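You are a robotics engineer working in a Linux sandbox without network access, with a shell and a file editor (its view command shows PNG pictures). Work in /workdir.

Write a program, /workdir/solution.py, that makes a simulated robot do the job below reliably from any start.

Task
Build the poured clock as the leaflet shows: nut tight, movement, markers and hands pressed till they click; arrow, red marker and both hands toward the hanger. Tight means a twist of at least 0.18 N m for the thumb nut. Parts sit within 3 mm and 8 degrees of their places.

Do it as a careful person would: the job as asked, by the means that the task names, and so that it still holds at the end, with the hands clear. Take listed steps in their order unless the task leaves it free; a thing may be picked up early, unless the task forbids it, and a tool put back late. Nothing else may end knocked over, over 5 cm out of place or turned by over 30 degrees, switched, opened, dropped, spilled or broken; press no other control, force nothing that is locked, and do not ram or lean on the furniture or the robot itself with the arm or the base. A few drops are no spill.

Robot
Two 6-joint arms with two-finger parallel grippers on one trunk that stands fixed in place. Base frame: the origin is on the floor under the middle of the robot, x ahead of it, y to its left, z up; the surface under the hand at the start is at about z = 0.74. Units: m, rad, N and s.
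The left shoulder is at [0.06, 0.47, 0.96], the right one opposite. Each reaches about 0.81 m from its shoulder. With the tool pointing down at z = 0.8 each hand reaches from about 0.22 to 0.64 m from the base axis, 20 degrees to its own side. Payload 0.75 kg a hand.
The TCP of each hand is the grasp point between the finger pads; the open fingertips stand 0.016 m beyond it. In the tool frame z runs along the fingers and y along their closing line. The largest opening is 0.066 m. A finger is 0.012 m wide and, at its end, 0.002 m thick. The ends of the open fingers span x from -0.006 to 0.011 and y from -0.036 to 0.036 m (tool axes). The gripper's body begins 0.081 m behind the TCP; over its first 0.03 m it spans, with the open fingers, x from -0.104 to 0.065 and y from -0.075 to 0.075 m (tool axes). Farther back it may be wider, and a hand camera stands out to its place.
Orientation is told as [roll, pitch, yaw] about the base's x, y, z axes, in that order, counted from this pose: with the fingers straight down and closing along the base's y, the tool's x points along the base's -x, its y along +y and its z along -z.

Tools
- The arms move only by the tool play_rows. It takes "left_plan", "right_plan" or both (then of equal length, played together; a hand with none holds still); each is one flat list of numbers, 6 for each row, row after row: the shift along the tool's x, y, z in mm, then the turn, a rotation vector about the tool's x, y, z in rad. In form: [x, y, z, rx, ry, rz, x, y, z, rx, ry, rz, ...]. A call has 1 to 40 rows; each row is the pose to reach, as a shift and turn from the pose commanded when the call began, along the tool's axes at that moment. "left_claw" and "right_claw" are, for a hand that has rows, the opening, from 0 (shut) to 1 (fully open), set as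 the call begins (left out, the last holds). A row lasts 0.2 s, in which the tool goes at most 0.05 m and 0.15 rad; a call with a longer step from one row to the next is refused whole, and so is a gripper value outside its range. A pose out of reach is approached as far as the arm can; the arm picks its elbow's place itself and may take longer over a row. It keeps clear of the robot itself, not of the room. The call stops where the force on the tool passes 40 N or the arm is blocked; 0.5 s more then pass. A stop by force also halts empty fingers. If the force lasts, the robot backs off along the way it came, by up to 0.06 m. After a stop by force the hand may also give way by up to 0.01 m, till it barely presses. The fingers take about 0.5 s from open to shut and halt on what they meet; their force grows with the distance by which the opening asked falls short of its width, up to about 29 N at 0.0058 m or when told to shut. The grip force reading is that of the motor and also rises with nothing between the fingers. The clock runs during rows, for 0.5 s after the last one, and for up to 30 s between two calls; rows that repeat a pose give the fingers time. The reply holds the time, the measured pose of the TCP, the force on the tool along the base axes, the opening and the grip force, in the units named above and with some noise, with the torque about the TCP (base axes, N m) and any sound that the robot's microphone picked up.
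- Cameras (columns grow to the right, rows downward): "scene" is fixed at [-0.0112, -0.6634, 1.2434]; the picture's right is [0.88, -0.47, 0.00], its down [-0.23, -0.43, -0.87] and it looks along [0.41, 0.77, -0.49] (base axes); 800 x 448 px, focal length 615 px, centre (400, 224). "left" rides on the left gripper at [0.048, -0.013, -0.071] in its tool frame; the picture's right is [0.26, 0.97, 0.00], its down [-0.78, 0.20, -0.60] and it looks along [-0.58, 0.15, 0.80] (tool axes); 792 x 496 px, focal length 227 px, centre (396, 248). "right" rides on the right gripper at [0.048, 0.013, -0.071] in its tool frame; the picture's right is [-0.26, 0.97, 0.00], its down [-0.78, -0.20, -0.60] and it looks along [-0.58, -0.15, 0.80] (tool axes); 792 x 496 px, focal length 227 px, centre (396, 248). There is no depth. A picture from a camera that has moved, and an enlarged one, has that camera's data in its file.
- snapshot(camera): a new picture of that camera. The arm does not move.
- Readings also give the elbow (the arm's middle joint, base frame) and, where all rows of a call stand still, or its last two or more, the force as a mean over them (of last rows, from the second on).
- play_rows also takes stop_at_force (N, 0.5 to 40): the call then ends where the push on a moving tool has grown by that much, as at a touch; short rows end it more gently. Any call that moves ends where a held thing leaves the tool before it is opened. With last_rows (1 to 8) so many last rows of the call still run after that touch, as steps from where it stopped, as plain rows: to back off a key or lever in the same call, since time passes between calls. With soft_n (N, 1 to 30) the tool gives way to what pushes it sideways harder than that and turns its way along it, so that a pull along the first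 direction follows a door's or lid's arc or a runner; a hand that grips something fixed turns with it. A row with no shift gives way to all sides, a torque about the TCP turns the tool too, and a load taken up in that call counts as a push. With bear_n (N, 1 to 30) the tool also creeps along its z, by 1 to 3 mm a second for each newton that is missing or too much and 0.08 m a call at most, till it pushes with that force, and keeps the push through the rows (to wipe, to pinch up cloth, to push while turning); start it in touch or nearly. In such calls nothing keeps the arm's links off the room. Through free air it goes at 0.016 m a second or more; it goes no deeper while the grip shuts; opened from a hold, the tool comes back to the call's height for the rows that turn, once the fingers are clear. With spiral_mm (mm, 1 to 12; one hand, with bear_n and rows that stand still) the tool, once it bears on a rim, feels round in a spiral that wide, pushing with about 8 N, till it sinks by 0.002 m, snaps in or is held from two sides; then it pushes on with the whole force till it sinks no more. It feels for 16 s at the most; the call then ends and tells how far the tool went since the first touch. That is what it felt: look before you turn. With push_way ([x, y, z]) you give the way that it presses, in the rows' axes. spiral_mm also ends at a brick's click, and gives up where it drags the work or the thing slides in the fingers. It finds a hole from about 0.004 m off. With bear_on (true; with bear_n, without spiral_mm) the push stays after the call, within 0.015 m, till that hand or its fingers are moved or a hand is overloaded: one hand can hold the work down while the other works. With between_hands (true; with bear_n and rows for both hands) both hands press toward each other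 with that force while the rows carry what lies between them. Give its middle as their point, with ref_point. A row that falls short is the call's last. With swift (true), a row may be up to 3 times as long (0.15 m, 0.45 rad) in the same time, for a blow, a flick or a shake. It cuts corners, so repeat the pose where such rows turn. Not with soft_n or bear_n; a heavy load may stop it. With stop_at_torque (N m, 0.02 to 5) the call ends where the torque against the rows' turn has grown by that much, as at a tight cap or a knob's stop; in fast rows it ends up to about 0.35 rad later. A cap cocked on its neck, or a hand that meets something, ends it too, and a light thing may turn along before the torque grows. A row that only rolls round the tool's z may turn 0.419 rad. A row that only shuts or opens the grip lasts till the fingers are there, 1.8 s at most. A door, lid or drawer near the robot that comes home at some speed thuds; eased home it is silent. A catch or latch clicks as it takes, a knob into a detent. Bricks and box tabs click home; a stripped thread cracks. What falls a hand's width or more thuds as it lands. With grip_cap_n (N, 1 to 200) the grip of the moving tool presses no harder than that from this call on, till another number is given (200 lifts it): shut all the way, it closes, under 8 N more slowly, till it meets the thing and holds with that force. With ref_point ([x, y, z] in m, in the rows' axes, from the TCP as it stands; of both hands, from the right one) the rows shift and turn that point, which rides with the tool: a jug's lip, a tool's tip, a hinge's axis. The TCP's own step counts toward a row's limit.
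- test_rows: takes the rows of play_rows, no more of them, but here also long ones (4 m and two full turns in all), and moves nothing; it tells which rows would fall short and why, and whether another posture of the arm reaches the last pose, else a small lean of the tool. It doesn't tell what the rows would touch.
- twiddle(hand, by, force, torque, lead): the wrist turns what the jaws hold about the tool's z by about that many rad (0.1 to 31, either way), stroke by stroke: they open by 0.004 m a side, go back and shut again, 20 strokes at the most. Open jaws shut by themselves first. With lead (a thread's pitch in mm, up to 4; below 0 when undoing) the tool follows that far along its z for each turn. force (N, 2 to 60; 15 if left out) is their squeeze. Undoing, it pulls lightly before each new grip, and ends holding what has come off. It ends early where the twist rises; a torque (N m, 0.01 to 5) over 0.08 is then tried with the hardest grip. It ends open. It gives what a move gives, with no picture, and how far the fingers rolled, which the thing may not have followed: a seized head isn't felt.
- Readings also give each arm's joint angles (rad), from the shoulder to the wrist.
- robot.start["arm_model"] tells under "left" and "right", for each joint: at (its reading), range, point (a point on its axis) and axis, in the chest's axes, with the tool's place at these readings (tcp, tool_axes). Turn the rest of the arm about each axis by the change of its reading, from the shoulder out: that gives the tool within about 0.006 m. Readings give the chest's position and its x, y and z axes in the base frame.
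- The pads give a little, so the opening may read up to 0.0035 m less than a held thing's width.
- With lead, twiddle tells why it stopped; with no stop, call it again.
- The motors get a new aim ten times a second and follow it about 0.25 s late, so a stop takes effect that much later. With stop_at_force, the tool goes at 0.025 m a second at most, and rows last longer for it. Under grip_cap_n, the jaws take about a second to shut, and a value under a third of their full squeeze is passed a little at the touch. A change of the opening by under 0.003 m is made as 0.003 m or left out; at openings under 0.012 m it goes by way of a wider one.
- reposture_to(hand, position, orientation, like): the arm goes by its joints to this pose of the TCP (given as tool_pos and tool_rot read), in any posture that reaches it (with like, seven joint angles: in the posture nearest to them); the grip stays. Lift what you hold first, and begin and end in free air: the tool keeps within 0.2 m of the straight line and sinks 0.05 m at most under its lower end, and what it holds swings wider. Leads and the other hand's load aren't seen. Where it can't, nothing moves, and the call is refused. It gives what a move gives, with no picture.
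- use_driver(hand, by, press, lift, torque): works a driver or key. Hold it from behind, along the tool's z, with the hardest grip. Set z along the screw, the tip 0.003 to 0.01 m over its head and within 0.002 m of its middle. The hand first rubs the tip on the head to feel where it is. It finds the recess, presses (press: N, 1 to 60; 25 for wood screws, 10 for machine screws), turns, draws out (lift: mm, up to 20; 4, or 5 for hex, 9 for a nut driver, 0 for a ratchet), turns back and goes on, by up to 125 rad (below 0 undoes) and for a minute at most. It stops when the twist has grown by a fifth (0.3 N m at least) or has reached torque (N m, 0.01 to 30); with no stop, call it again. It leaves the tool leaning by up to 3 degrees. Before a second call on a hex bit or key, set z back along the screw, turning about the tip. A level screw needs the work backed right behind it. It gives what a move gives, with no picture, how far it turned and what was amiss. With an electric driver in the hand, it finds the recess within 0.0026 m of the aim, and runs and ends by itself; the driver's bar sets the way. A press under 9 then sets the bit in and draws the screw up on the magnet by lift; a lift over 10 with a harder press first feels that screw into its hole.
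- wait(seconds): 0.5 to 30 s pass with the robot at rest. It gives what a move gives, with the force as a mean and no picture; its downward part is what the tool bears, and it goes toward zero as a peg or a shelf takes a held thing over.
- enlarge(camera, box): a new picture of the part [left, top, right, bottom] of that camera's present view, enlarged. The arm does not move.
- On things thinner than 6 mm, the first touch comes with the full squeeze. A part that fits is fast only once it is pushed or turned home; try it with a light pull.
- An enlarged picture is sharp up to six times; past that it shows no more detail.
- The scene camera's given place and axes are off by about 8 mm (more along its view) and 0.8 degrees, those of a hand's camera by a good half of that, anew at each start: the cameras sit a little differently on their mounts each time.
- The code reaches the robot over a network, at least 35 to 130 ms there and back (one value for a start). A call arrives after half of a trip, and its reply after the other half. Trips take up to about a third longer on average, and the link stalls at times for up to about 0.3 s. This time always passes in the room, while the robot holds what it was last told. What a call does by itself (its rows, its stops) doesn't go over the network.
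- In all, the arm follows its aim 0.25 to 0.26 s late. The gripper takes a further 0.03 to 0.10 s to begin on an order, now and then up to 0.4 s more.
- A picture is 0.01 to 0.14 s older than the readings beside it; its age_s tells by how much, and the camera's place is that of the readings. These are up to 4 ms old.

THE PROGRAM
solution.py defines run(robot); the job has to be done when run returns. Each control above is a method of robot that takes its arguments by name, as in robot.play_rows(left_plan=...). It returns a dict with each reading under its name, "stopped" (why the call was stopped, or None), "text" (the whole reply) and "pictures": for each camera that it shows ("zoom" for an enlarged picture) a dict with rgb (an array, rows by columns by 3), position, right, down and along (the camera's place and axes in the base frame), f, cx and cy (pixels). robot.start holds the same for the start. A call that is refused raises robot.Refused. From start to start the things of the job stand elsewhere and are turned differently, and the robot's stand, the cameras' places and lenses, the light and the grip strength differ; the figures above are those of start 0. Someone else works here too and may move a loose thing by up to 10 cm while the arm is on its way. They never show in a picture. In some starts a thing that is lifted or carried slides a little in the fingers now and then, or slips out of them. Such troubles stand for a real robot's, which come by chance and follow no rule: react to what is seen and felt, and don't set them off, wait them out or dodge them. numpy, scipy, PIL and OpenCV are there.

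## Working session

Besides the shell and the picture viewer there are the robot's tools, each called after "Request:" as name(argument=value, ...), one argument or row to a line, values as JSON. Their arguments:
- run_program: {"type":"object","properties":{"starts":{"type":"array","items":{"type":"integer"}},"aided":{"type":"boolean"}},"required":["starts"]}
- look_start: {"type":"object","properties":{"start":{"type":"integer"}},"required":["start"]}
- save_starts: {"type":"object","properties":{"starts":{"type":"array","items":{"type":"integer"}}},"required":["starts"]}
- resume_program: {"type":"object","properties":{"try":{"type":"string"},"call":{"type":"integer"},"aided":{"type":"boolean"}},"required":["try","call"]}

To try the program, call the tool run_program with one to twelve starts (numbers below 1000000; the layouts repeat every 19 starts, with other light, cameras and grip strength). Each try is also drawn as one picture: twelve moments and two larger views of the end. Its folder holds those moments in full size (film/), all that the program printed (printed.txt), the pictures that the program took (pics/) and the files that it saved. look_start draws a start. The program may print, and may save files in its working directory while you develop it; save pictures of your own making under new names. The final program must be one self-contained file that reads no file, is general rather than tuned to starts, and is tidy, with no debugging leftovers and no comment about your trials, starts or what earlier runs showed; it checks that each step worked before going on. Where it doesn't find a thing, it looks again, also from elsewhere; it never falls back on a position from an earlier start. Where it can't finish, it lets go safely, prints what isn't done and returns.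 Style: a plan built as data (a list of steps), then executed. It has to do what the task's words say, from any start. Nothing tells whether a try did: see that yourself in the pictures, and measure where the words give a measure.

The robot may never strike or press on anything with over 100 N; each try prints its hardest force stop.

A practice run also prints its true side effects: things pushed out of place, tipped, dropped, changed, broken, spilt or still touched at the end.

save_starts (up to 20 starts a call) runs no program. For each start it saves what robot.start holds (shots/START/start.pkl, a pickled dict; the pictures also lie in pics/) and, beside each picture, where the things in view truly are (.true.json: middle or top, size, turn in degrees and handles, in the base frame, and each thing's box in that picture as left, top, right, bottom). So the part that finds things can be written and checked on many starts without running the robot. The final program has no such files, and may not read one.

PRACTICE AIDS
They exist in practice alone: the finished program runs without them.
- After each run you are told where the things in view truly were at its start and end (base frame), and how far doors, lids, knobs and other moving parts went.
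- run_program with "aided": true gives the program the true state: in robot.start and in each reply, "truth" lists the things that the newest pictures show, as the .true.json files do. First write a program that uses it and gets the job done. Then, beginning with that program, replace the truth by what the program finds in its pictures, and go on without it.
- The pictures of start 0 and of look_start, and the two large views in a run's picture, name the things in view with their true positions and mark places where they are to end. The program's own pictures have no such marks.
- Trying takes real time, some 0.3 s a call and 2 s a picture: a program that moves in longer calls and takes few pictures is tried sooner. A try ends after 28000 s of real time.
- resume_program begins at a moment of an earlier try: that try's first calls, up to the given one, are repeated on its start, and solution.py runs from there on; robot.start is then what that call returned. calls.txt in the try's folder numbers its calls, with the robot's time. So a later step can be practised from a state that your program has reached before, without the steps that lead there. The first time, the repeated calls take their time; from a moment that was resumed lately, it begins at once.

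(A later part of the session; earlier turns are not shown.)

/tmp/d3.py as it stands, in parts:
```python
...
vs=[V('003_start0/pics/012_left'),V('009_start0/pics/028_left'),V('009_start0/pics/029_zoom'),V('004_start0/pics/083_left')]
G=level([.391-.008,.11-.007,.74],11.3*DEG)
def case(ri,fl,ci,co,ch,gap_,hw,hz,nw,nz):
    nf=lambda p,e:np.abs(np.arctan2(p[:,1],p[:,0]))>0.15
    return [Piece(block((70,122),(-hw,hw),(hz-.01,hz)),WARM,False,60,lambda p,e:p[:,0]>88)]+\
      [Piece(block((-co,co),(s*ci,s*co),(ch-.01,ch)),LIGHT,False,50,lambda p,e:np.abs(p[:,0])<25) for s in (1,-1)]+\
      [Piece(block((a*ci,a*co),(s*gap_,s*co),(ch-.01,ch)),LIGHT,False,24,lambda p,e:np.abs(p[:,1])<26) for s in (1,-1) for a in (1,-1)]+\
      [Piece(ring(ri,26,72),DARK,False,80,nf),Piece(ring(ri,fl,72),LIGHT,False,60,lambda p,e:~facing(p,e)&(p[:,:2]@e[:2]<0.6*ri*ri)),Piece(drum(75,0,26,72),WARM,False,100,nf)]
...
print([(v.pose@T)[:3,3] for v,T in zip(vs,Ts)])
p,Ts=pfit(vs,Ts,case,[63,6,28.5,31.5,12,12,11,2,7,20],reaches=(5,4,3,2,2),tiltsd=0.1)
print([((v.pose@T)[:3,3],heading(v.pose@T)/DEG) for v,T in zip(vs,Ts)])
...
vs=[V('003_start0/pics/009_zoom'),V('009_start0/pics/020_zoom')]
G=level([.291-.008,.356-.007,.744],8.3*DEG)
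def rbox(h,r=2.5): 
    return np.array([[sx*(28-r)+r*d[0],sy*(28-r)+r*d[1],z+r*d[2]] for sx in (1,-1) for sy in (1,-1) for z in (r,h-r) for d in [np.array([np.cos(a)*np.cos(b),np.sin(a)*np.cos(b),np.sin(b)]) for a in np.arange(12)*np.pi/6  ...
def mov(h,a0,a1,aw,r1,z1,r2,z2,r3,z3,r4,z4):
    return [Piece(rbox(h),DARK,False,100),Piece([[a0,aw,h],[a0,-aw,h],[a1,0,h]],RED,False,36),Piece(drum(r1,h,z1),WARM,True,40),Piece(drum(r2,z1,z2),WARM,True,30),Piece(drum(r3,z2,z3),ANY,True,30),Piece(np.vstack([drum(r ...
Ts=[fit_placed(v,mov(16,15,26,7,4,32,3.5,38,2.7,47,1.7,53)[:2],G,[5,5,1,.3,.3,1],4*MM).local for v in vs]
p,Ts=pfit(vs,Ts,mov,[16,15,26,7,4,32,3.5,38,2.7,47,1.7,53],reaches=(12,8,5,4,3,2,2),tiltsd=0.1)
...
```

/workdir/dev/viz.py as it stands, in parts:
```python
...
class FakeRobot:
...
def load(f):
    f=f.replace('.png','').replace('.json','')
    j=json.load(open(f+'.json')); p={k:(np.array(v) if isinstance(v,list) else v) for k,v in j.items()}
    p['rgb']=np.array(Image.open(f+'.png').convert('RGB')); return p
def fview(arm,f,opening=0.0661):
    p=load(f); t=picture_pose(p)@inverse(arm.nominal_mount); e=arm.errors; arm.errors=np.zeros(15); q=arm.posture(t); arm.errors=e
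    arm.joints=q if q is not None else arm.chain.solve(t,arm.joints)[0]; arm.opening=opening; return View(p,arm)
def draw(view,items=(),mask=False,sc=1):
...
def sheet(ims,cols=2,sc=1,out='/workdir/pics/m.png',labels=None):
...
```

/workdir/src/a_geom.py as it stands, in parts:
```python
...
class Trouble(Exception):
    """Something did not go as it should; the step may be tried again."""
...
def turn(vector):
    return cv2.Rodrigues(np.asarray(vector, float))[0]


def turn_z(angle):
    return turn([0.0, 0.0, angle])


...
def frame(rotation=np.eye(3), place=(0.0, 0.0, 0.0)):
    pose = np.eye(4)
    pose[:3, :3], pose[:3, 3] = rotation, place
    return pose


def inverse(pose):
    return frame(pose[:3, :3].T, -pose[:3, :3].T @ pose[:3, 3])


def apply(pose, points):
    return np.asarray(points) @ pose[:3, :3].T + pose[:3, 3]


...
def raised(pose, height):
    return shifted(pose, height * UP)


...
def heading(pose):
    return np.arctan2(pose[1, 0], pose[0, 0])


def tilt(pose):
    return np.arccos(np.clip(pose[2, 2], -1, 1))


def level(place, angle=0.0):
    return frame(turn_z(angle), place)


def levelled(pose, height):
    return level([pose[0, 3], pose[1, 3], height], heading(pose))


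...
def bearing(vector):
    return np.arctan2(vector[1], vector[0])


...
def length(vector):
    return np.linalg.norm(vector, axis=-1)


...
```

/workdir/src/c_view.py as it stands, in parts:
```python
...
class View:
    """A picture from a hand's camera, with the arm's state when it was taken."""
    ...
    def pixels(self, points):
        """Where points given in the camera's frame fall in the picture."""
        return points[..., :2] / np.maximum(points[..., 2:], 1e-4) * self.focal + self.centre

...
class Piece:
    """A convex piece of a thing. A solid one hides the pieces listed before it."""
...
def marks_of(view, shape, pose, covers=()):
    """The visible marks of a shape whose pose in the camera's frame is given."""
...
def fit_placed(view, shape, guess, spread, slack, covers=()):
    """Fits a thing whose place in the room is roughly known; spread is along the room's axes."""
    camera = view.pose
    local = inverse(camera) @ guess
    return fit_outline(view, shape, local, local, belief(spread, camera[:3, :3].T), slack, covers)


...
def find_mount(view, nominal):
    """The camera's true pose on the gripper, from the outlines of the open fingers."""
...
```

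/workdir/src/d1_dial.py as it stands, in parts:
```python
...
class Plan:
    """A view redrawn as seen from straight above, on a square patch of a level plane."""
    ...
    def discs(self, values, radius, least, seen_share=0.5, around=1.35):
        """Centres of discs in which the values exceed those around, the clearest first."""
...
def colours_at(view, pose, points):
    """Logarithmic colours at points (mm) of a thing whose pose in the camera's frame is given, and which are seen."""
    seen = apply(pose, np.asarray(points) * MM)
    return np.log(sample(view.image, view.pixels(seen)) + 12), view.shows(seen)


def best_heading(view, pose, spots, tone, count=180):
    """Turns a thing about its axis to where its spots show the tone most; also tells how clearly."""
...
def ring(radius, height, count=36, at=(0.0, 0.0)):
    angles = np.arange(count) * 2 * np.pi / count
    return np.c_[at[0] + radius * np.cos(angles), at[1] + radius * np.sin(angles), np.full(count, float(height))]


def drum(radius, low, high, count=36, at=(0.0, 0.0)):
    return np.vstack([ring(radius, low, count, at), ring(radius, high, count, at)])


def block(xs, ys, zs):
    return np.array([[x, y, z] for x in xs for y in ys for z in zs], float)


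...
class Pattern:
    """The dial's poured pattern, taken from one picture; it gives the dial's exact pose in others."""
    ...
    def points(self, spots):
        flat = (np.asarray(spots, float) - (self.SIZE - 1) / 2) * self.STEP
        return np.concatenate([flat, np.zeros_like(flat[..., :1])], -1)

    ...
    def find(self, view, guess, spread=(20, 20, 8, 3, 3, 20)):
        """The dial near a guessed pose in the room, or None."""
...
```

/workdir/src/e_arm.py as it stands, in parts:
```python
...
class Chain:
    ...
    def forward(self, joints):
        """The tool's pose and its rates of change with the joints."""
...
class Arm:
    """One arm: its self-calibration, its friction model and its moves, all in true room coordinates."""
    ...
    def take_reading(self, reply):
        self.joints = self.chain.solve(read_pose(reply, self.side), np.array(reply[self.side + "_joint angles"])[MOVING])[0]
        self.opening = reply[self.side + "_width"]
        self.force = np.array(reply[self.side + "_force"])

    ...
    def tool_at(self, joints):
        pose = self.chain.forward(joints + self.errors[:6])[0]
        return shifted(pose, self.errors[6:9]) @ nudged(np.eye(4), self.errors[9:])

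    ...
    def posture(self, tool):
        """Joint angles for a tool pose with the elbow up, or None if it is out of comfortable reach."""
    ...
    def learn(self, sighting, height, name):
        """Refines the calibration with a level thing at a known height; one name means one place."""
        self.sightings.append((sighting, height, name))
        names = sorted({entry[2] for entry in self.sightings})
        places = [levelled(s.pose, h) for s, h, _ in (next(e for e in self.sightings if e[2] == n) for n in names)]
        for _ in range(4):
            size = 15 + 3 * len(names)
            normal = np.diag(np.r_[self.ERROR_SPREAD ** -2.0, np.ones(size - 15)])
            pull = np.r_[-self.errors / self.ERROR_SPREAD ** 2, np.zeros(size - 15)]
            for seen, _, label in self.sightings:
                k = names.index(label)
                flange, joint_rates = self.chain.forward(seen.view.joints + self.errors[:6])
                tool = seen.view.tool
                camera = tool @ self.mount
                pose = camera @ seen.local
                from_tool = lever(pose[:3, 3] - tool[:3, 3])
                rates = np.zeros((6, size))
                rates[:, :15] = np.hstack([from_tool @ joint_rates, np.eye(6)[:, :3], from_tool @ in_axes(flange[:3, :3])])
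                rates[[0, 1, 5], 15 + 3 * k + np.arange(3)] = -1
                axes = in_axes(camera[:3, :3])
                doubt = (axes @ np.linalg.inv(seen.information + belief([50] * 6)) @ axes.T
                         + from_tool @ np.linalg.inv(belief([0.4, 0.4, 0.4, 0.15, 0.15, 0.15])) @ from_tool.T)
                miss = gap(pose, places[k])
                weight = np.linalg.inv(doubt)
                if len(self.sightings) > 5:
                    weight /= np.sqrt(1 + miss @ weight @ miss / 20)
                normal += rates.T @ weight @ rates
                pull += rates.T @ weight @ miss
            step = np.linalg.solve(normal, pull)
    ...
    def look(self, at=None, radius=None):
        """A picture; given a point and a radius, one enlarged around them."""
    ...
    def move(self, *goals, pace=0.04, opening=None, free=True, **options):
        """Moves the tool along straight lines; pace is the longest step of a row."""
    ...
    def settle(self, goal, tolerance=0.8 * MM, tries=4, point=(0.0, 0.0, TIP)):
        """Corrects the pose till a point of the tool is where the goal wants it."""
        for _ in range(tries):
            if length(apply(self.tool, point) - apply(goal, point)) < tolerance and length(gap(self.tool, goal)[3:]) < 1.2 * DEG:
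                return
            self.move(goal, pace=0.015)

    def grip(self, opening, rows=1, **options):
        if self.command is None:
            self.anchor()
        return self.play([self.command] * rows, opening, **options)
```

View /workdir/pics/m.png

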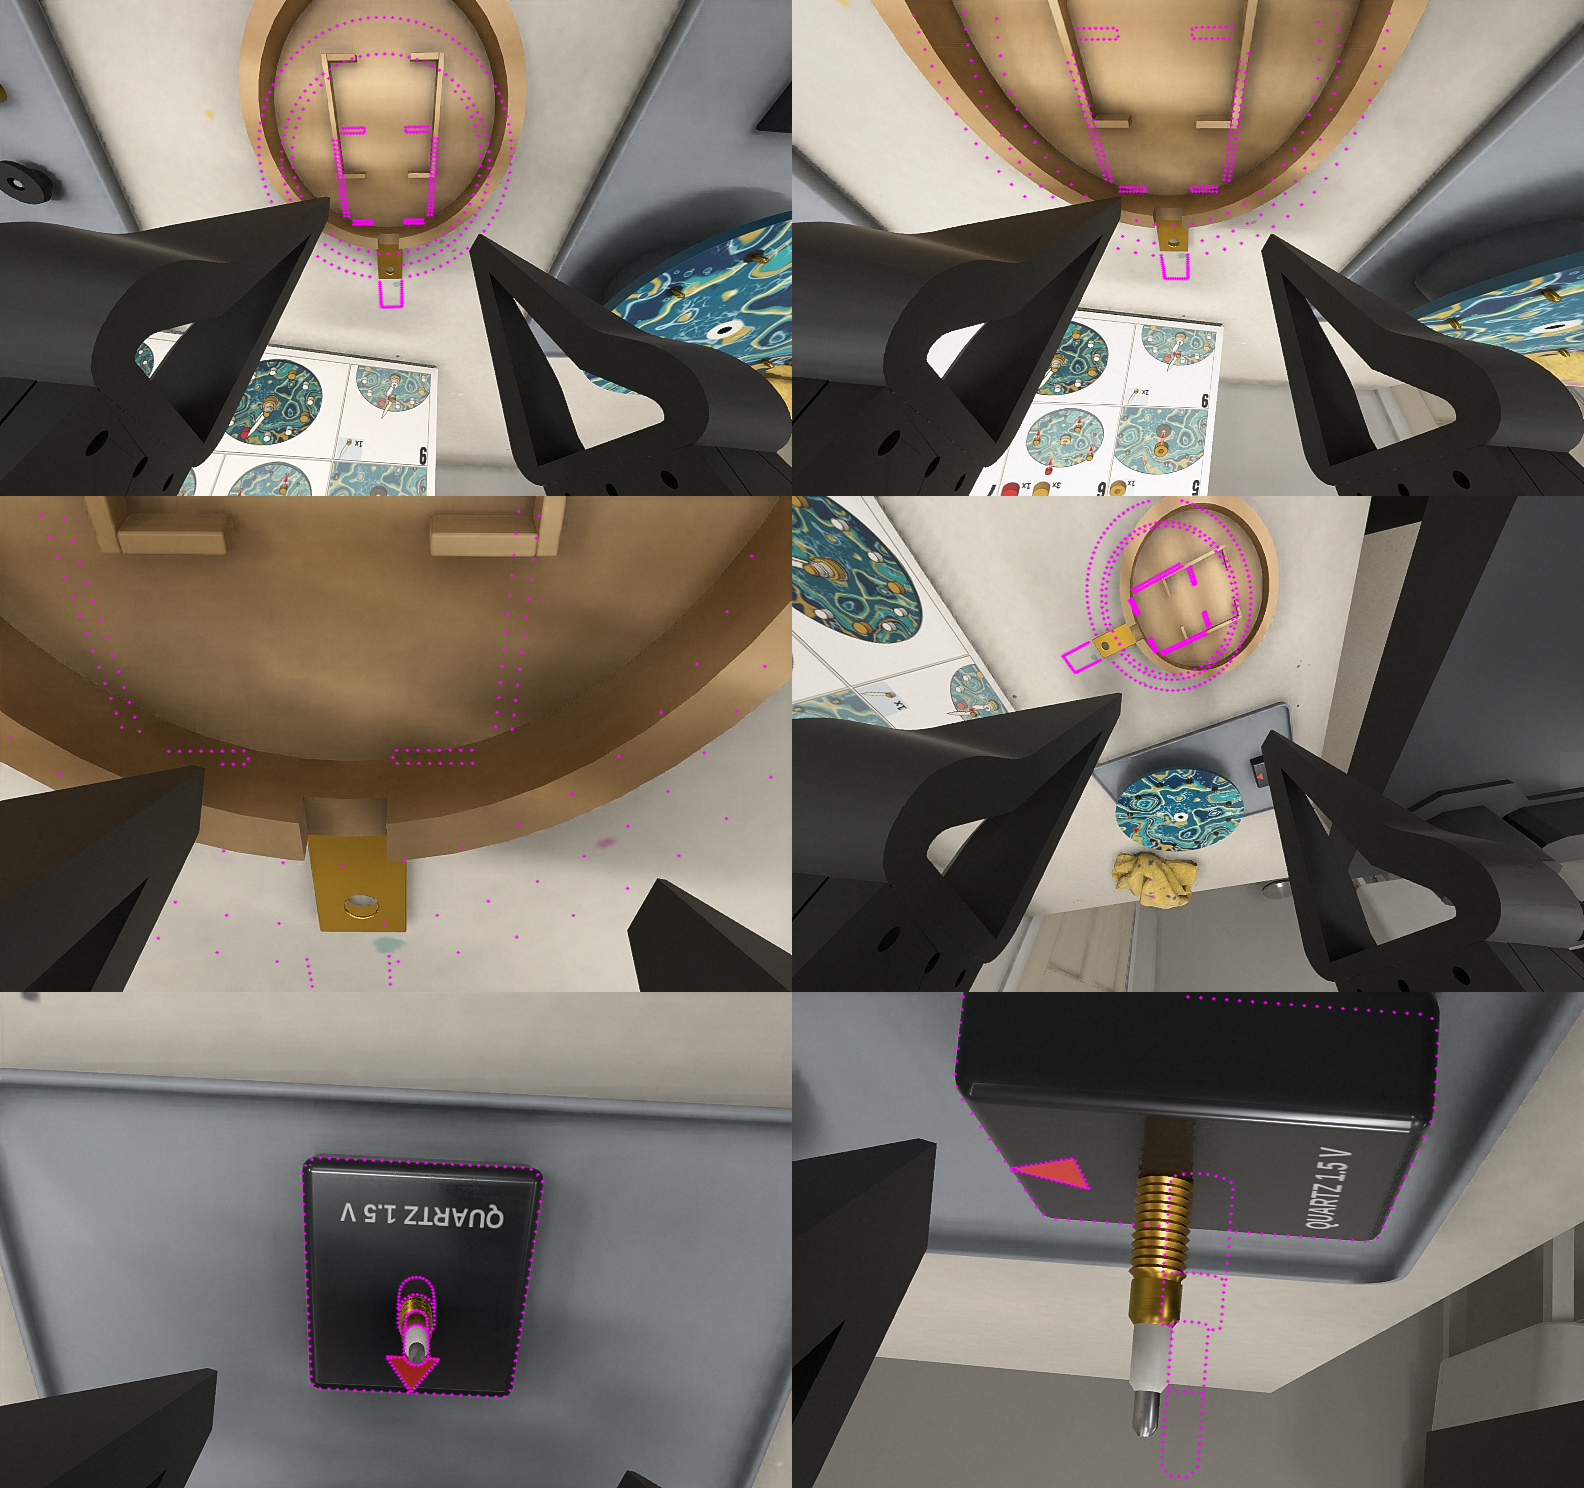

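```bash
cd /workdir && python3 - <<'E'
s=open('/tmp/d3.py').read()
s=s.replace("G=level([.391-.008,.11-.007,.74],11.3*DEG)","G=level([.391-.008-.023,.11-.007-.005,.74],11.3*DEG)")
s=s.replace("def case(ri,fl,ci,co,ch,gap_,hw,hz,nw,nz):","def case(ri,fl,ci,co,ch,gap_,hw,hz,off,nz):")
s=s.replace("block((-co,co),(s*ci,s*co),(ch-.01,ch)),LIGHT,False,50,lambda p,e:np.abs(p[:,0])<25","block((-co-off,co-off),(s*ci,s*co),(ch-.01,ch)),LIGHT,False,50,lambda p,e:np.abs(p[:,0]+off)<25")
s=s.replace("block((a*ci,a*co),","block((a*ci-off,a*co-off),")
s=s.replace("[63,6,28.5,31.5,12,12,11,2,7,20],reaches=(5,4,3,2,2)","[63,6,28.5,31.5,12,12,12,2,5,20],reaches=(8,6,5,4,3,2,2)")
s=s.replace("def mov(h,a0,a1,aw,r1,z1,r2,z2,r3,z3,r4,z4):","def mov(h,a0,a1,aw,r1,z1,r2,z2,r3,z3,r4,z4,off):").replace("Piece(rbox(h),","Piece(rbox(h)-[off,0,0],")
s=s.replace("[.291-.008,.356-.007,.744]","[.291-.003,.356-.006,.744]").replace("16,15,26,7,4,32,3.5,38,2.7,47,1.7,53","16,11,22,7,4,30,3.5,37,2.7,46,1.7,53,5")
open('/tmp/d3.py','w').write(s)
E
python3 /tmp/d3.py
```

```text
[array([0.3576, 0.0989, 0.7404]), array([0.3559, 0.098 , 0.7406]), array([0.3572, 0.1006, 0.7401]), array([0.3569, 0.0968, 0.7419])]
params [65.9652  7.9747 28.6489 31.3623 14.692  14.1727 10.8273  3.3667  5.0655 20.    ] med 0.12357036061982768 tilts [np.float64(0.2), np.float64(0.1), np.float64(0.2), np.float64(0.3)] z [np.float64(0.7391), np.float64(0.7388), np.float64(0.7387), np.float64(0.7389)]
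[(array([0.3552, 0.0989, 0.7391]), np.float64(10.700858876463007)), (array([0.3555, 0.0993, 0.7388]), np.float64(10.671830442764653)), (array([0.3555, 0.0993, 0.7387]), np.float64(10.669825514719108)), (array([0.3548, 0.0984, 0.7389]), np.float64(10.611331643461051))]
params [ 9.5413 11.6185 21.8339  7.3605  3.7007 23.0075  3.4232 30.0453  2.6508 39.1711  1.7573 45.189   5.0595] med 0.16838063927176283 tilts [np.float64(0.2), np.float64(0.2)] z [np.float64(0.7506), np.float64(0.7516)]
```

View /workdir/pics/m.png

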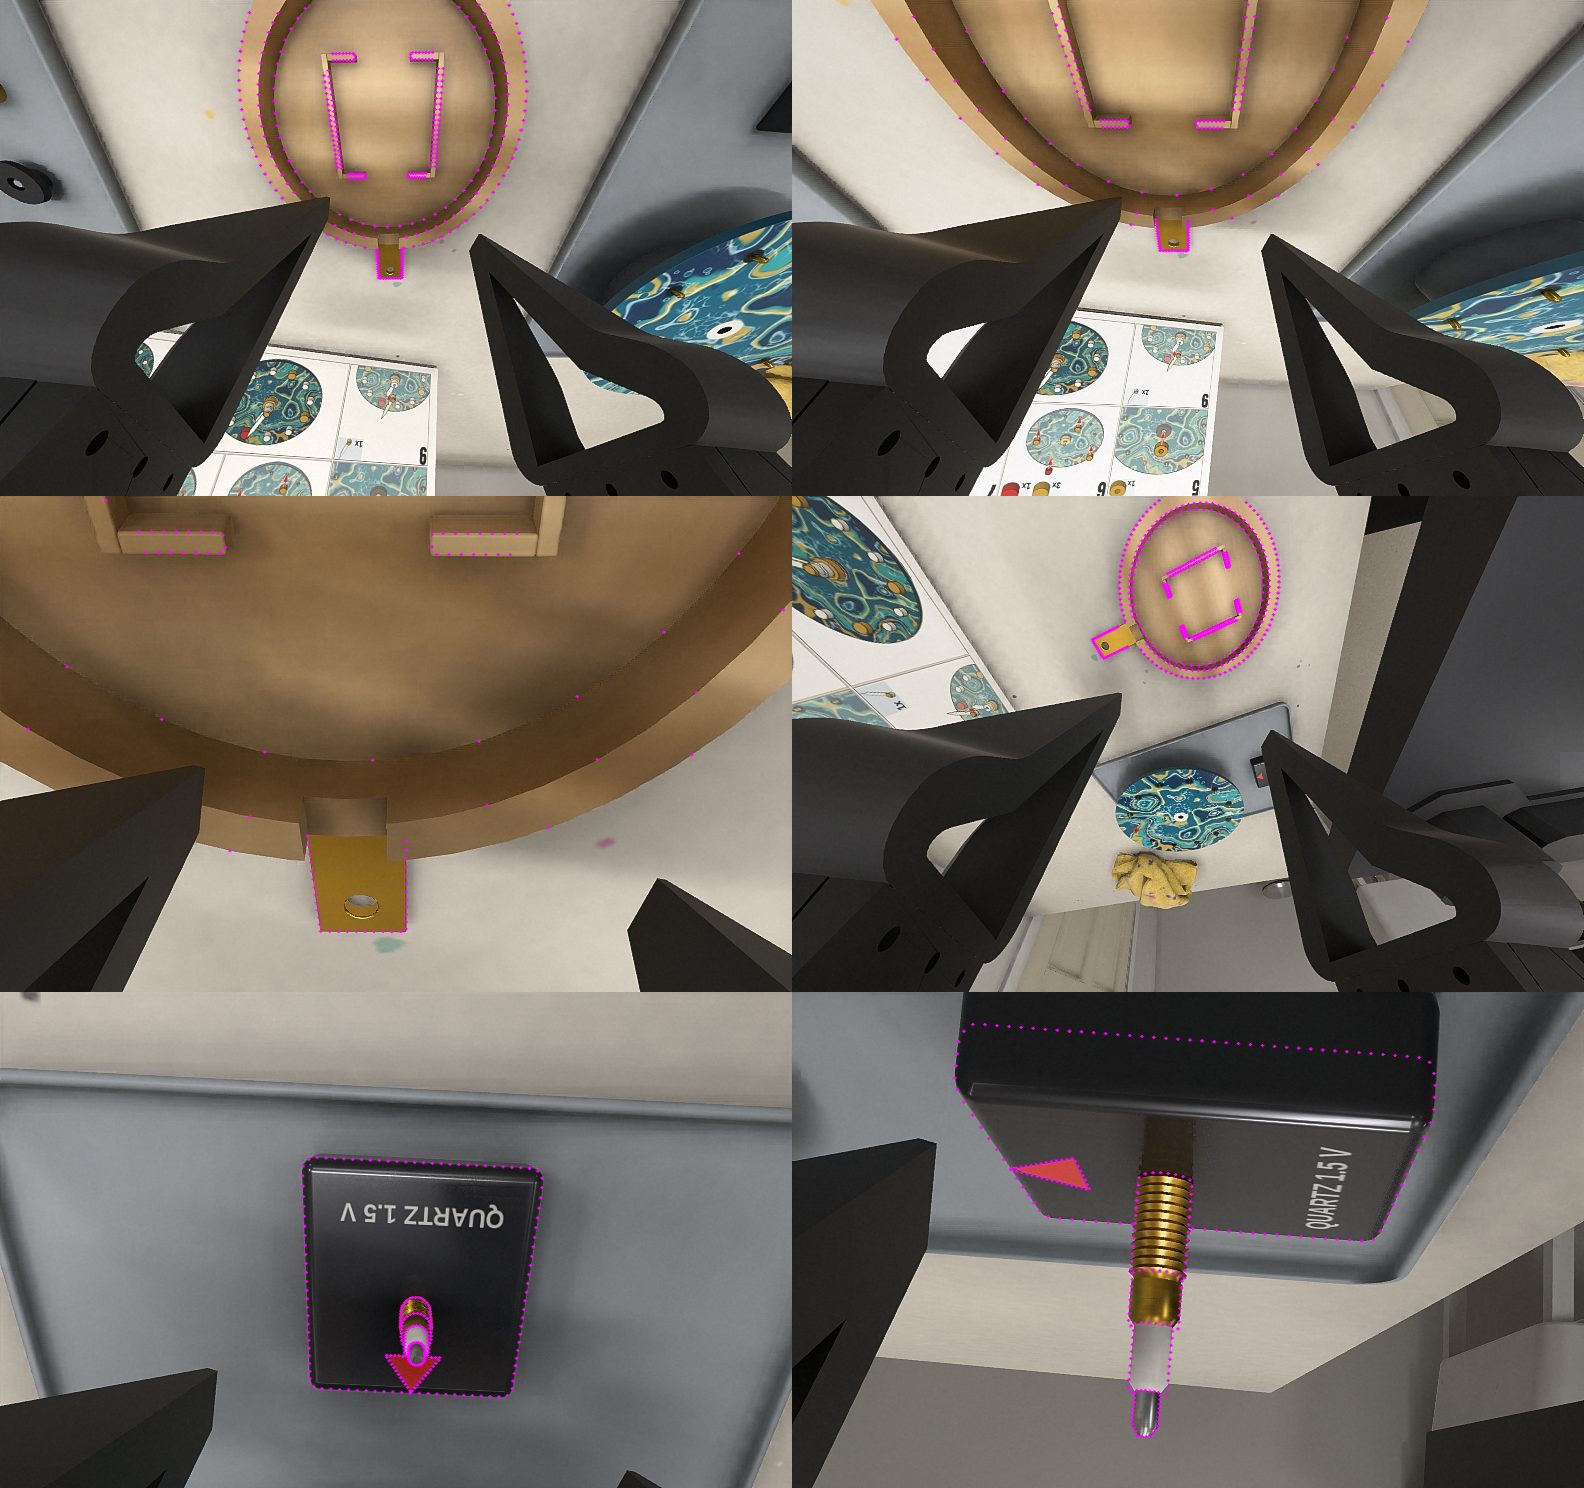

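```bash
cd /workdir
cat > src/d2_things.py <<'E'

# ---------------------------------------------------------------- the other things

TABLE = 0.740
TRAY = 0.744
STAND_FACE = 0.796
CASE_FLOOR = 8 * MM
CASE_RIM = 26 * MM
FACE = 32 * MM


def rounded_box(middle, half, height, radius):
    ball = np.vstack([ring(radius * np.cos(a), radius * np.sin(a), 12) for a in np.linspace(-np.pi / 2, np.pi / 2, 5)])
    corners = block((middle - half + radius, middle + half - radius), (radius - half, half - radius), (radius, height - radius))
    return (corners[:, None] + ball).reshape(-1, 3)


def off_notch(points, eye):
    return np.abs(np.arctan2(points[:, 1], points[:, 0])) > 0.16


def marker_shape(radius, tone):
    dome = np.vstack([ring(radius * np.cos(a), 9 + 1.5 * np.sin(a)) for a in (0, 0.4, 0.8, 1.2)])
    if tone is LIGHT:
        return [Piece(drum(radius, 0, 9), ANY, marks=48), Piece(dome, LIGHT, marks=48)]
    return [Piece(np.vstack([ring(radius, 0), dome]), tone, marks=60), Piece(ring(radius, 9), LIGHT, False, 30, facing)]


def blade(root, shoulder, widest, tip):
    return Piece([[x, side * y, 1.5] for x, y in ((0, root), (shoulder, widest), (tip, 0)) for side in (1, -1)], LIGHT, marks=70)


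CASE_ROUND = [Piece(drum(75, 0, 26, 72), WARM, False, 100, off_notch), Piece(ring(66, 26, 72), DARK, False, 70, off_notch)]
HANGER = [Piece(block((70, 122), (-11, 11), (3,)), WARM, False, 60, lambda points, eye: points[:, 0] > 84)]
CRADLE = [Piece(block((-36.4, 26.4), (side * 28.6, side * 31.4), (14.7,)), LIGHT, False, 40) for side in (1, -1)] + [
    Piece(block((end * 28.6 - 5, end * 31.4 - 5), (side * 14.2, side * 28), (14.7,)), LIGHT, False, 16,
          lambda points, eye: np.abs(points[:, 1]) < 27) for side in (1, -1) for end in (1, -1)]
CASE_OUTSIDE = HANGER + [Piece(drum(74.5, 0, 26, 72), marks=0)] + CASE_ROUND
CASE = CASE_OUTSIDE + CRADLE
SPINDLE = [Piece(drum(3.7, 18, 31.5, 16), WARM, marks=24), Piece(drum(3.4, 31.5, 38.5, 16), WARM, marks=20),
           Piece(drum(2.65, 38.5, 47.6, 16), ANY, marks=24),
           Piece(np.vstack([drum(1.75, 47.6, 52.1, 16), ring(0.9, 53.6, 16)]), ANY, marks=16)]
MOVEMENT = [Piece(rounded_box(-5, 28, 18, 2.5), DARK, marks=100),
            Piece([[11.6, 7.4, 18], [11.6, -7.4, 18], [21.8, 0, 18]], RED, False, 36)] + SPINDLE


def case_places(view, centre, half):
    plan = Plan(view, centre + 0.02 * UP, half, 3 * MM)
    return [place - 0.02 * UP for place in plan.discs(np.clip(plan.colours @ WARM, 0.1, 0.65), 75 * MM, 0.12, 0.4)]


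def fit_case(view, place):
    seen = fit_placed(view, CASE_ROUND[:1], level(place), [15, 15, 4, 1, 1, 1], 15 * MM)
    seen = fit_placed(view, CASE_ROUND, seen.pose, [5, 5, 4, 1, 1, 1], 4 * MM)
    local, warmth = best_heading(view, seen.local, block((96, 106, 116), (-8, -4, 0, 4, 8), (3,)), WARM)
    seen = fit_placed(view, CASE, view.pose @ local, [3, 3, 3, 1, 1, 3], 2.5 * MM)
    return seen if warmth > 0.25 and seen.quality > 0.5 and seen.count > 100 else None


def movement_places(view, centre, half):
    plan = Plan(view, centre + 0.014 * UP, half, 2 * MM)
    return [place - 0.014 * UP for place in plan.discs(plan.colours @ DARK, 29 * MM, 0.3, 0.6, 1.6)]


def fit_movement(view, place):
    spots = np.mgrid[-36:37:1.5, -36:37:1.5, 18:19].reshape(3, -1).T
    colours, shown = colours_at(view, inverse(view.pose) @ level(place), spots)
    red = shown & (colours @ RED > 0.6) & (colours[:, 1] - colours[:, 2] < 0.4)
    if red.sum() < 5:
        return None
    arrow = np.median(spots[red], 0) * [MM, MM, 0]
    fits = []
    for angle in bearing(arrow) + np.array([0, -0.4, 0.4]):
        guess = level(place + arrow - 15 * MM * way(angle), angle)
        seen = fit_placed(view, MOVEMENT[:2], guess, [5, 5, 4, 1, 1, 20], 8 * MM)
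        fits.append(fit_placed(view, MOVEMENT, seen.pose, [3, 3, 3, 1, 1, 5], 1.5 * MM))
    seen = max(fits, key=lambda fit: fit.quality)
    return seen if seen.quality > 0.55 and seen.count > 70 else None


class Kind:
    """A kind of small part: its shape, its size (mm) and the tone by which it stands out."""

    def __init__(self, name, shape, radius, height, tone, least, looks_right, pointed=False):
        self.name, self.shape, self.radius, self.height = name, shape, radius * MM, height * MM
        self.tone, self.least, self.looks_right, self.pointed = tone, least, looks_right, pointed

    def places(self, plan):
        return plan.discs(plan.colours @ self.tone, self.radius, self.least, 0.7, 1.8)

    def colour_fits(self, sighting):
        colours, shown = colours_at(sighting.view, sighting.local, ring(0.7 * self.radius / MM, self.height / MM, 16))
        return shown.sum() > 3 and self.looks_right(np.median(colours[shown], 0))

    def fit(self, view, guess, slack):
        """The part standing near a guessed pose, or None."""
        seen = fit_placed(view, self.shape[self.pointed:], guess, [slack / MM, slack / MM, 3, 1, 1, 10], slack)
        pose = seen.pose
        if self.pointed:
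            spots = block(np.arange(14, 38, 3), (-2, 0, 2), (1.5,))
            pose = view.pose @ best_heading(view, seen.local, spots, LIGHT)[0]
        seen = fit_placed(view, self.shape, pose, [2, 2, 2, 0.7, 0.7, 6], 1.2 * MM)
        return seen if seen.quality > 0.6 and seen.count > 25 and self.colour_fits(seen) else None


def is_white(colour):
    return abs(colour @ WARM) < 0.3 and colour @ LIGHT > 4.9


def is_brass(colour):
    return colour[1] - colour[2] > 0.4 and colour[0] - colour[1] < 0.5


def is_red(colour):
    return colour[0] - colour[1] > 0.5


def is_black(colour):
    return abs(colour @ WARM) < 0.3 and colour @ LIGHT < 4.6


WASHER = Kind("rubber washer", [Piece(drum(14, 0, 4), DARK, marks=72)], 14, 4, DARK, 0.3, is_black)
NUT = Kind("thumb nut", [Piece(drum(12.8, 0, 9), WARM, marks=72), Piece(ring(4.3, 9), DARK, False, 24)], 13, 9, WARM, 0.3, is_brass)
RED_MARKER = Kind("red marker", marker_shape(8.5, RED), 8.5, 9, RED, 0.35, is_red)
BRASS_MARKER = Kind("brass marker", marker_shape(8.5, WARM), 8.5, 9, WARM, 0.3, is_brass)
WHITE_MARKER = Kind("white marker", marker_shape(6.5, LIGHT), 6.5, 9, LIGHT, 0.06, is_white)
HOUR_HAND = Kind("hour hand", [blade(3.5, 34.3, 5.5, 47.7), Piece(drum(9, 0, 8.5), ANY, marks=48),
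                               Piece(ring(9, 8.5), LIGHT, marks=48), Piece(ring(2.8, 8.5), DARK, False, 16)],
                 9, 8.5, LIGHT, 0.06, is_white, True)
MINUTE_HAND = Kind("minute hand", [blade(4, 49.5, 4, 68.7), Piece(drum(7, 0, 8.7), ANY, marks=48),
                                   Piece(np.vstack([ring(7, 8.7), ring(5.6, 10.2)]), WARM, marks=48)],
                   7, 9, WARM, 0.25, is_brass, True)
KINDS = [WASHER, NUT, RED_MARKER, BRASS_MARKER, HOUR_HAND, MINUTE_HAND, WHITE_MARKER]


def parts_in(view, kinds, centre, half):
    """The small parts that stand round a centre on the table, as (kind, sighting) pairs."""
    plan = Plan(view, centre + 11 * MM * UP, half, 1.25 * MM)
    found = []
    for kind in kinds:
        for top in kind.places(plan)[:25]:
            seen = kind.fit(view, level(top - kind.height * UP), 4 * MM)
            if seen:
                found.append((kind, seen))
    kept = []
    for kind, seen in sorted(found, key=lambda pair: -pair[1].quality):
        if all(length((seen.pose - other.pose)[:2, 3]) > 11 * MM for _, other in kept):
            kept.append((kind, seen))
    return kept
E
python3 - <<'E'
s=open('/workdir/src/e_arm.py').read()
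s=s.replace('''        self.sightings.append((sighting, height, name))
        names = sorted({entry[2] for entry in self.sightings})
        places = [levelled(s.pose, h) for s, h, _ in (next(e for e in self.sightings if e[2] == n) for n in names)]
''','''        self.sightings.append((name, height, sighting.view.joints, sighting.local, sighting.information))
        places = {label: levelled(self.tool_at(joints) @ self.mount @ local, z) for label, z, joints, local, _ in self.sightings}
        names, places = list(places), list(places.values())
''')
s=s.replace('''            for seen, _, label in self.sightings:''','''            for label, _, joints, local, information in self.sightings:''')
s=s.replace('self.chain.forward(seen.view.joints + self.errors[:6])','self.chain.forward(joints + self.errors[:6])').replace('tool = seen.view.tool','tool = self.tool_at(joints)').replace('camera @ seen.local','camera @ local').replace('seen.information + belief','information + belief')
open('/workdir/src/e_arm.py','w').write(s)
E
cat > /tmp/t2.py <<'E'
exec(open('/workdir/dev/viz.py').read())
import time
def truth(n):
    T={}
    for f in glob.glob(f'shots/{n}/pics/*.true.json'):
        for t in json.load(open(f))['things']: T.setdefault(t['name'],t)
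    return T
for n in range(19):
    R=FakeRobot(n); A=Arm(R,'left',None); A.mount=find_mount(View(R.start['pictures']['left'],A),A.nominal_mount)[0]
    v=View(R.start['pictures']['left'],A); T=truth(n); o=[]
    for name,f,z in (('poured dial',dial_places,.796),('clock case',case_places,.74),('clock movement',movement_places,.744)):
        pl=f(v,np.array([.45,.25,z]),.35); c=np.array(T[name]['centre'])
        if name=='clock case': c=c-.0235*way((T[name]['yaw']+90)*DEG)
        o.append([int(length((p-c)[:2])/MM) for p in pl])
    print(n,o)
R=FakeRobot(0); A=Arm(R,'right',None); A.mount=find_mount(View(R.start['pictures']['right'],A),A.nominal_mount)[0]
ims=[]
for f in ('003_start0/pics/014_right','003_start0/pics/015_zoom','009_start0/pics/003_right','009_start0/pics/004_zoom'):
    v=fview(A,'runs/'+f); t=time.time(); r=parts_in(v,KINDS,np.array([.42,-.2,.742]),.2); print([(k.name,round(s.quality,2),s.count) for k,s in r],time.time()-t)
    ims.append(draw(v,[(k.shape,s.local) for k,s in r]))
sheet(ims)
E
python3 /tmp/t2.py
```

```text
0 [[20], [17], [34, 154, 118, 544, 498]]
1 [[18], [9], [12, 508, 106, 241, 456, 199, 320, 435, 338]]
2 [[24], [18], [32, 564, 167, 98, 488, 613, 479]]
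3 [[65], [459, 29], [59, 205, 531, 201, 107, 429, 177, 424]]
4 [[], [21], [32, 599, 141, 173, 534, 518, 251, 176]]
5 [[23], [14], [5, 532, 140, 469, 499, 166, 519, 94, 199]]
6 [[39], [32], [310, 240, 272, 18, 171, 212, 550, 128, 286, 493, 474, 330]]
7 [[45], [20, 489], [39, 524, 488, 83, 426, 434]]
8 [[54], [12], [60, 536, 80, 165, 182, 174, 425]]
9 [[18], [17], [7, 164, 121, 487, 451, 455]]
10 [[], [22, 532], [37, 314, 356, 496, 61, 144]]
11 [[15], [4], [20, 549, 583, 159, 111, 462, 455, 406]]
12 [[], [10], [475, 22, 549, 201, 126, 455, 469]]
13 [[], [3, 570], [349, 20, 284, 98, 468, 199, 455, 529]]
14 [[], [32], [33, 351, 573]]
15 [[], [12], [485, 8, 170, 206, 468, 411, 431, 149, 105]]
16 [[12], [4], [23, 108, 158, 511, 502, 165]]
17 [[8], [19], [246, 303, 19, 149, 495, 219, 112, 279, 194, 546, 220]]
18 [[49], [8], [45, 577, 615, 65, 438, 481, 475, 476, 312]]
[('rubber washer', np.float64(1.0), 72), ('hour hand', np.float64(0.93), 122), ('brass marker', np.float64(0.91), 67), ('white marker', np.float64(0.87), 34), ('minute hand', np.float64(0.81), 92)] 1.5689852237701416
[('rubber washer', np.float64(1.0), 72), ('hour hand', np.float64(0.93), 124), ('minute hand', np.float64(0.89), 101)] 1.3407378196716309
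[('white marker', np.float64(0.99), 69), ('white marker', np.float64(0.96), 72), ('hour hand', np.float64(0.93), 114), ('white marker', np.float64(0.93), 71), ('brass marker', np.float64(0.93), 69), ('brass marker', np.float64(0.84), 27), ('minute hand', np.float64(0.77), 71), ('white marker', np.float64(0.7), 54), ('white marker', np.float64(0.61), 47)] 1.8297119140625
[('white marker', np.float64(0.94), 72), ('brass marker', np.float64(0.92), 68), ('hour hand', np.float64(0.9), 113)] 1.4624392986297607
```

View /workdir/pics/m.png

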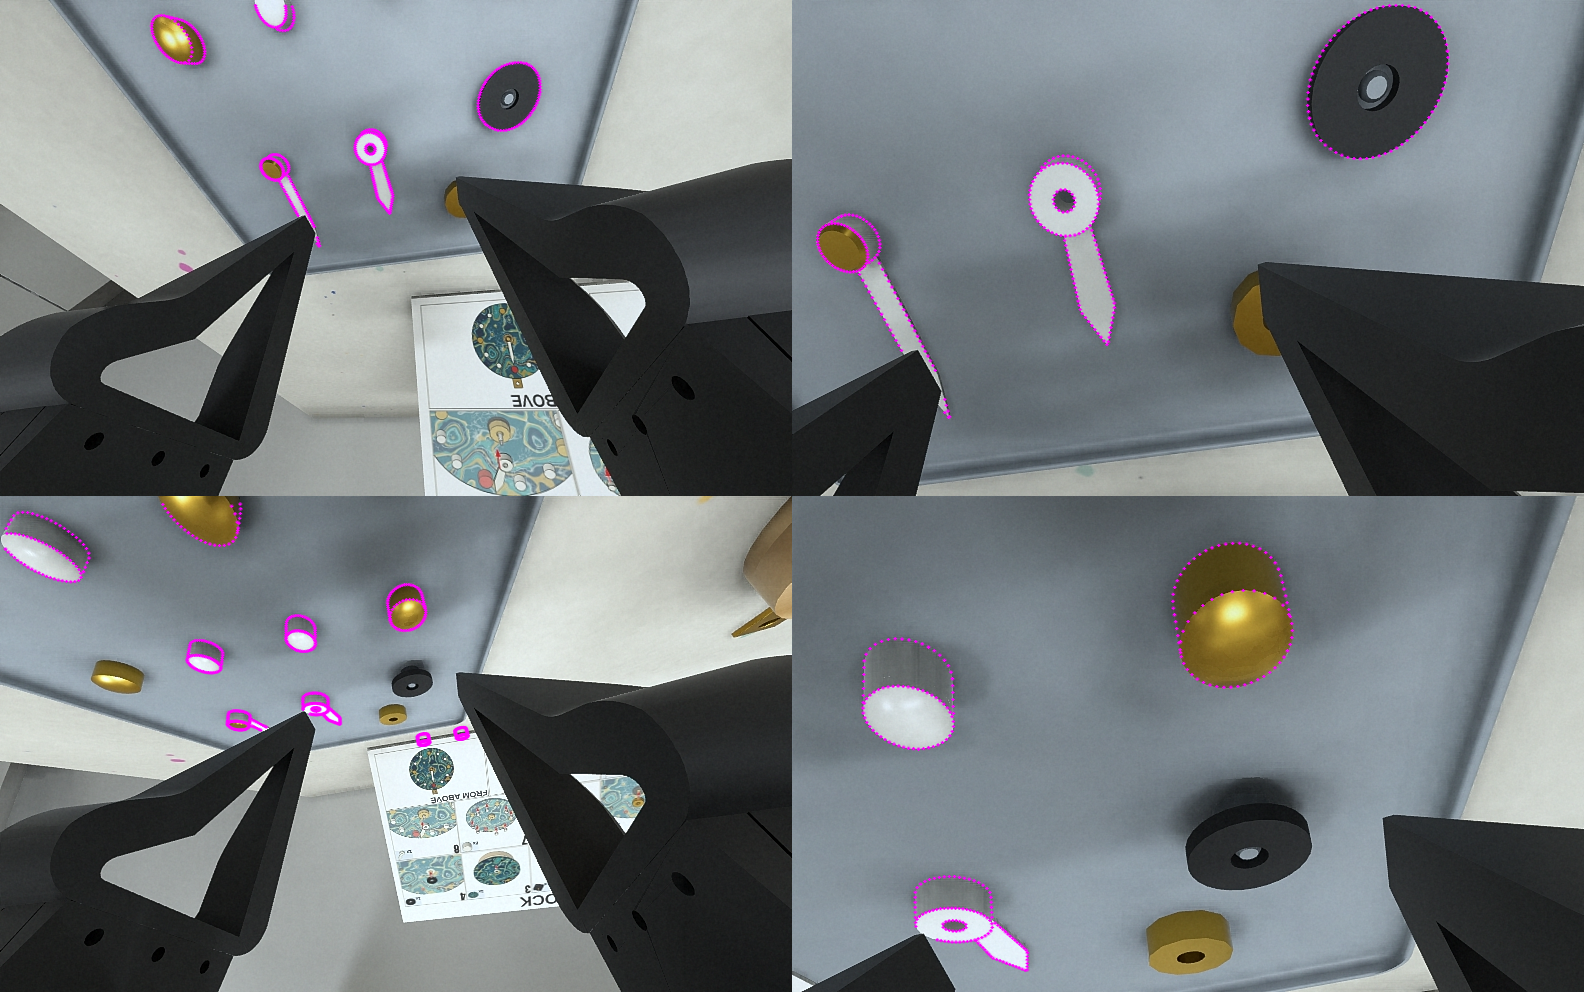

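```bash
cd /workdir && cat > src/f_cell.py <<'E'

# ---------------------------------------------------------------- the work cell

TRAVEL = 0.845


def hand_pose(point, angle, pitch=0.0, lean=0.0, depth=0.0):
    """Tool pose with the pads' middle, depth behind the tips, at a point.

    The camera looks toward angle; pitch swings the fingers that way and lean rolls them to its left."""
    rotation = turn_z(angle) @ turn([0, -pitch, 0]) @ turn([lean, 0, 0]) @ TOOL_DOWN
    return frame(rotation, point - rotation @ [PAD_MIDDLE, 0, TIP - depth])


def outward(arm, point):
    return bearing(point - arm.shoulder)


def viewing_pose(arm, target, distance, twist=0.0, pitch=0.0):
    """A reachable tool pose from which the camera sees the target clear of the fingers."""
    for swing in pitch + np.arange(0, 70, 5) * DEG:
        rotation = turn_z(outward(arm, target)) @ turn([0, -swing, 0]) @ turn_z(twist) @ TOOL_DOWN
        pose = frame(rotation, target - rotation @ (arm.mount[:3, 3] + distance * np.array([-0.16, 0, 0.99])))
        if arm.posture(pose) is not None:
            return pose
    return None


def travel(arm, *goals, height=TRAVEL, **options):
    """Goes to the first goal over everything on the table, then on through the others."""
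    def lifted(pose):
        return raised(pose, max(0.0, height - apply(pose, [0, 0, TIP])[2]))

    here, there = arm.tool, goals[0]
    near = length((there - here)[:2, 3]) < 0.015 and length(gap(here, there)[3:]) < 0.3
    route = [] if near else [lifted(pose) for pose in (here, there) if lifted(pose)[2, 3] > pose[2, 3] + 1 * MM]
    return arm.move(*route, *goals, **options)


class Cell:
    """The robot, and what is known about the things on its table."""

    def __init__(self, robot):
        self.robot = robot
        self.left, self.right = self.arms = [Arm(robot, side, self.link) for side in ("left", "right")]
        self.clicks = 0
        self.pattern = None
        self.dial = self.case = self.movement = None

    def link(self, name, **arguments):
        try:
            reply = getattr(self.robot, name)(**arguments)
        except self.robot.Refused as refusal:
            raise Trouble(f"{name} was refused: {refusal}") from None
        for arm in self.arms:
            if arm.side + "_tool_pos" in reply:
                arm.take_reading(reply)
        return reply

    def park(self, arm):
        place = np.array([0.33, arm.shoulder[1] * 0.9, 0.95])
        if length(apply(arm.tool, [0, 0, TIP]) - place) > 0.03:
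            travel(arm, hand_pose(place, outward(arm, place)))

    def search(self, arm, name, spots, height, places, fit, size):
        """Looks from above at one spot after another till the thing is found and fitted."""
        for x, y in spots:
            spot = np.array([x, y, height])
            pose = viewing_pose(arm, spot, 0.31)
            if pose is None:
                continue
            travel(arm, pose)
            for place in places(arm.look(), spot, 0.25)[:2]:
                pose = viewing_pose(arm, place, 0.17 + 1.4 * size)
                if pose is None:
                    continue
                travel(arm, pose)
                view = arm.look(place, size + 0.03)
                for nearer in places(view, place, size + 0.08)[:1]:
                    seen = fit(view, nearer)
                    if seen:
                        return seen
        raise Trouble(f"the {name} is not to be found")
E
cat > src/g_steps.py <<'E'

# ---------------------------------------------------------------- the steps

def find_cameras(cell):
    """Measures where each camera sits on its gripper."""
    for arm in cell.arms:
        view = View(cell.robot.start["pictures"][arm.side], arm)
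        arm.mount, quality = find_mount(view, arm.nominal_mount)
    cell.park(cell.right)


def calibrate(cell, arm, height, poses):
    for pose in poses:
        if pose is not None:
            travel(arm, pose)
            seen = cell.pattern.find(arm.look(cell.dial[:3, 3], 1.1 * DIAL_RADIUS), cell.dial)
            if seen:
                arm.learn(seen, height, "dial")
                cell.dial = levelled(seen.pose, height)


def study_dial(cell):
    """Learns the dial's pattern, and the left arm's errors from several views of it."""
    arm = cell.left
    spots = [(0.45, 0.40), (0.45, 0.22), (0.42, 0.55), (0.45, 0.0)]
    seen = cell.search(arm, "dial", spots, STAND_FACE, dial_places, fit_dial, DIAL_RADIUS)
    cell.pattern = Pattern(seen)
    arm.learn(seen, STAND_FACE, "dial")
    cell.dial = levelled(seen.pose, STAND_FACE)
    middle = cell.dial[:3, 3]
    calibrate(cell, arm, STAND_FACE, [viewing_pose(arm, middle, distance, twist, pitch) for distance, twist, pitch in
                                      ((0.17, 0, 0), (0.17, 1.6, 0), (0.17, -1.6, 0), (0.2, 0, 0.5))])


def find_case(cell):
    spots = [(0.42, 0.10), (0.40, -0.05), (0.36, 0.25), (0.52, 0.10)]
    seen = cell.search(cell.left, "case", spots, TABLE, case_places, fit_case, 0.11)
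    cell.case = levelled(seen.pose, TABLE)


def find_movement(cell):
    x, y = cell.dial[:2, 3]
    spots = [(x - 0.16, y), (x - 0.16, y - 0.15), (x - 0.16, y + 0.15), (0.4, 0.1)]
    seen = cell.search(cell.left, "movement", spots, TRAY, movement_places, fit_movement, 0.04)
    cell.movement = levelled(seen.pose, TRAY)
E
cat > dev/harness.py <<'E'

# ======================= development harness =======================
import pickle, time, os, traceback, types, glob
np.set_printoptions(precision=4, suppress=True, linewidth=170)
CALLS = [0]
LOG = []
LAST = {}
_link = Cell.link
def _dev_link(self, name, **a):
    r = _link(self, name, **a); CALLS[0] += 1
    LAST['reply'] = r
    if 'clock' in r: LAST['clock'] = r['clock']
    if 'truth' in r and r['truth']: LAST['truth'] = r['truth']
    LOG.append((CALLS[0], name, a, {k: v for k, v in r.items() if k != 'pictures'}))
    return r
Cell.link = _dev_link
def say(*a): print('[%d %.0fs]' % (CALLS[0], LAST.get('clock', 0)), *a, flush=True)
def mm(v): return np.round(np.asarray(v) / MM, 1)
def pg(a, b):
    d = gap(a, b); return '%s mm %s deg' % (mm(d[:3]), np.round(d[3:] / DEG, 1))
def pp(p): return '%s h%.1f t%.1f' % (mm(p[:3, 3]), heading(p) / DEG, tilt(p) / DEG)
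def truth(name): return [(t['centre'], t['yaw'], t['tilt'], t['foot_top_z'], t['size']) for t in LAST.get('truth', []) if name in t['name']]
class _P(pickle.Pickler):
    def persistent_id(s, o):
        if o is s.robot: return 'robot'
        if isinstance(o, types.MethodType): return 'link'
        if isinstance(o, cv2.SIFT): return 'sift'
        if isinstance(o, type) and globals().get(o.__name__) is o and o.__module__ == Cell.__module__: return 'g:' + o.__name__
        if isinstance(o, Kind): return 'k:' + o.name
class _U(pickle.Unpickler):
    def persistent_load(s, i):
        if i == 'robot': return s.robot
        if i == 'link': return None
        if i == 'sift': return cv2.SIFT_create(1500)
        if i[:2] == 'k:': return next(k for k in KINDS if k.name == i[2:])
        return globals()[i[2:]]
def checkpoint(cell, name):
    with open('ck_%04d.pkl' % CALLS[0], 'wb') as f:
        p = _P(f); p.robot = cell.robot; p.dump((cell, CALLS[0], name))
    say('checkpoint', name)
def restore(robot, run, call):
    with open(glob.glob('/workdir/runs/%s*/ck_%04d.pkl' % (run, call))[0], 'rb') as f:
        u = _U(f); u.robot = robot; cell, CALLS[0], name = u.load()
    for arm in cell.arms: arm.link = cell.link
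    LAST['name'] = name
    return cell
def overlay(view, items, name=None):
    im = view.rgb.copy()
    for shape, local in items:
        P, N, _ = marks_of(view, shape, local)
        for u in view.pixels(apply(local, P)): cv2.circle(im, (int(u[0] * 8), int(u[1] * 8)), 7, (255, 0, 255), -1, cv2.LINE_AA, 3)
    cv2.imwrite('ov_%04d%s.png' % (CALLS[0], name or ''), im[..., ::-1])
def run(robot):
    t = time.time()
    try: experiment(robot)
    except Exception: print(traceback.format_exc())
    pickle.dump(LOG, open('log.pkl', 'wb')); say('end; real %.0f s' % (time.time() - t))
E
cat > build.sh <<'E'
#!/bin/bash
# ./build.sh            -> final solution.py
# ./build.sh dev/x.py   -> solution.py with harness + experiment
cd /workdir
if [ -z "$1" ]; then cat src/*.py > solution.py; else cat src/*.py dev/harness.py "$@" > solution.py; fi
python3 -m py_compile solution.py && wc -l solution.py
E
chmod +x build.sh
cat > dev/x1.py <<'E'
def experiment(robot):
    cell = Cell(robot); arm = cell.left
    find_cameras(cell); study_dial(cell); say(arm.errors, pp(cell.dial), truth('dial'))
    find_case(cell); say(pp(cell.case), truth('case'))
    find_movement(cell); say(pp(cell.movement), truth('movement'), arm.bias, arm.band)
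    checkpoint(cell, 'found')
    # grasp the case by its wall, move and turn it
    c = cell.case[:3, 3]; a = outward(arm, c)
    g = hand_pose(c + 0.0705 * way(a + np.pi / 2) + 0.012 * UP, a)
    travel(arm, raised(g, 0.04), opening=0.035); say(pg(raised(g, 0.04), arm.tool))
    arm.move(g, pace=0.015); say(pg(g, arm.tool)); arm.settle(g); say(pg(g, arm.tool))
    r = arm.grip(0); say(r['text']); arm.look()
    held = inverse(cell.case) @ arm.tool
    goal = level([0.33, 0.15, TABLE], heading(cell.case) + 60 * DEG) @ held
    arm.move(raised(arm.tool, 0.002), raised(goal, 0.002), pace=0.02, free=False); say(pg(goal, arm.tool), arm.force); arm.look()
    arm.grip(0.035); arm.move(raised(arm.tool, 0.06))
    find_case(cell); say(pp(cell.case), truth('case'))
E
./build.sh dev/x1.py
```

```text
1181 solution.py
```

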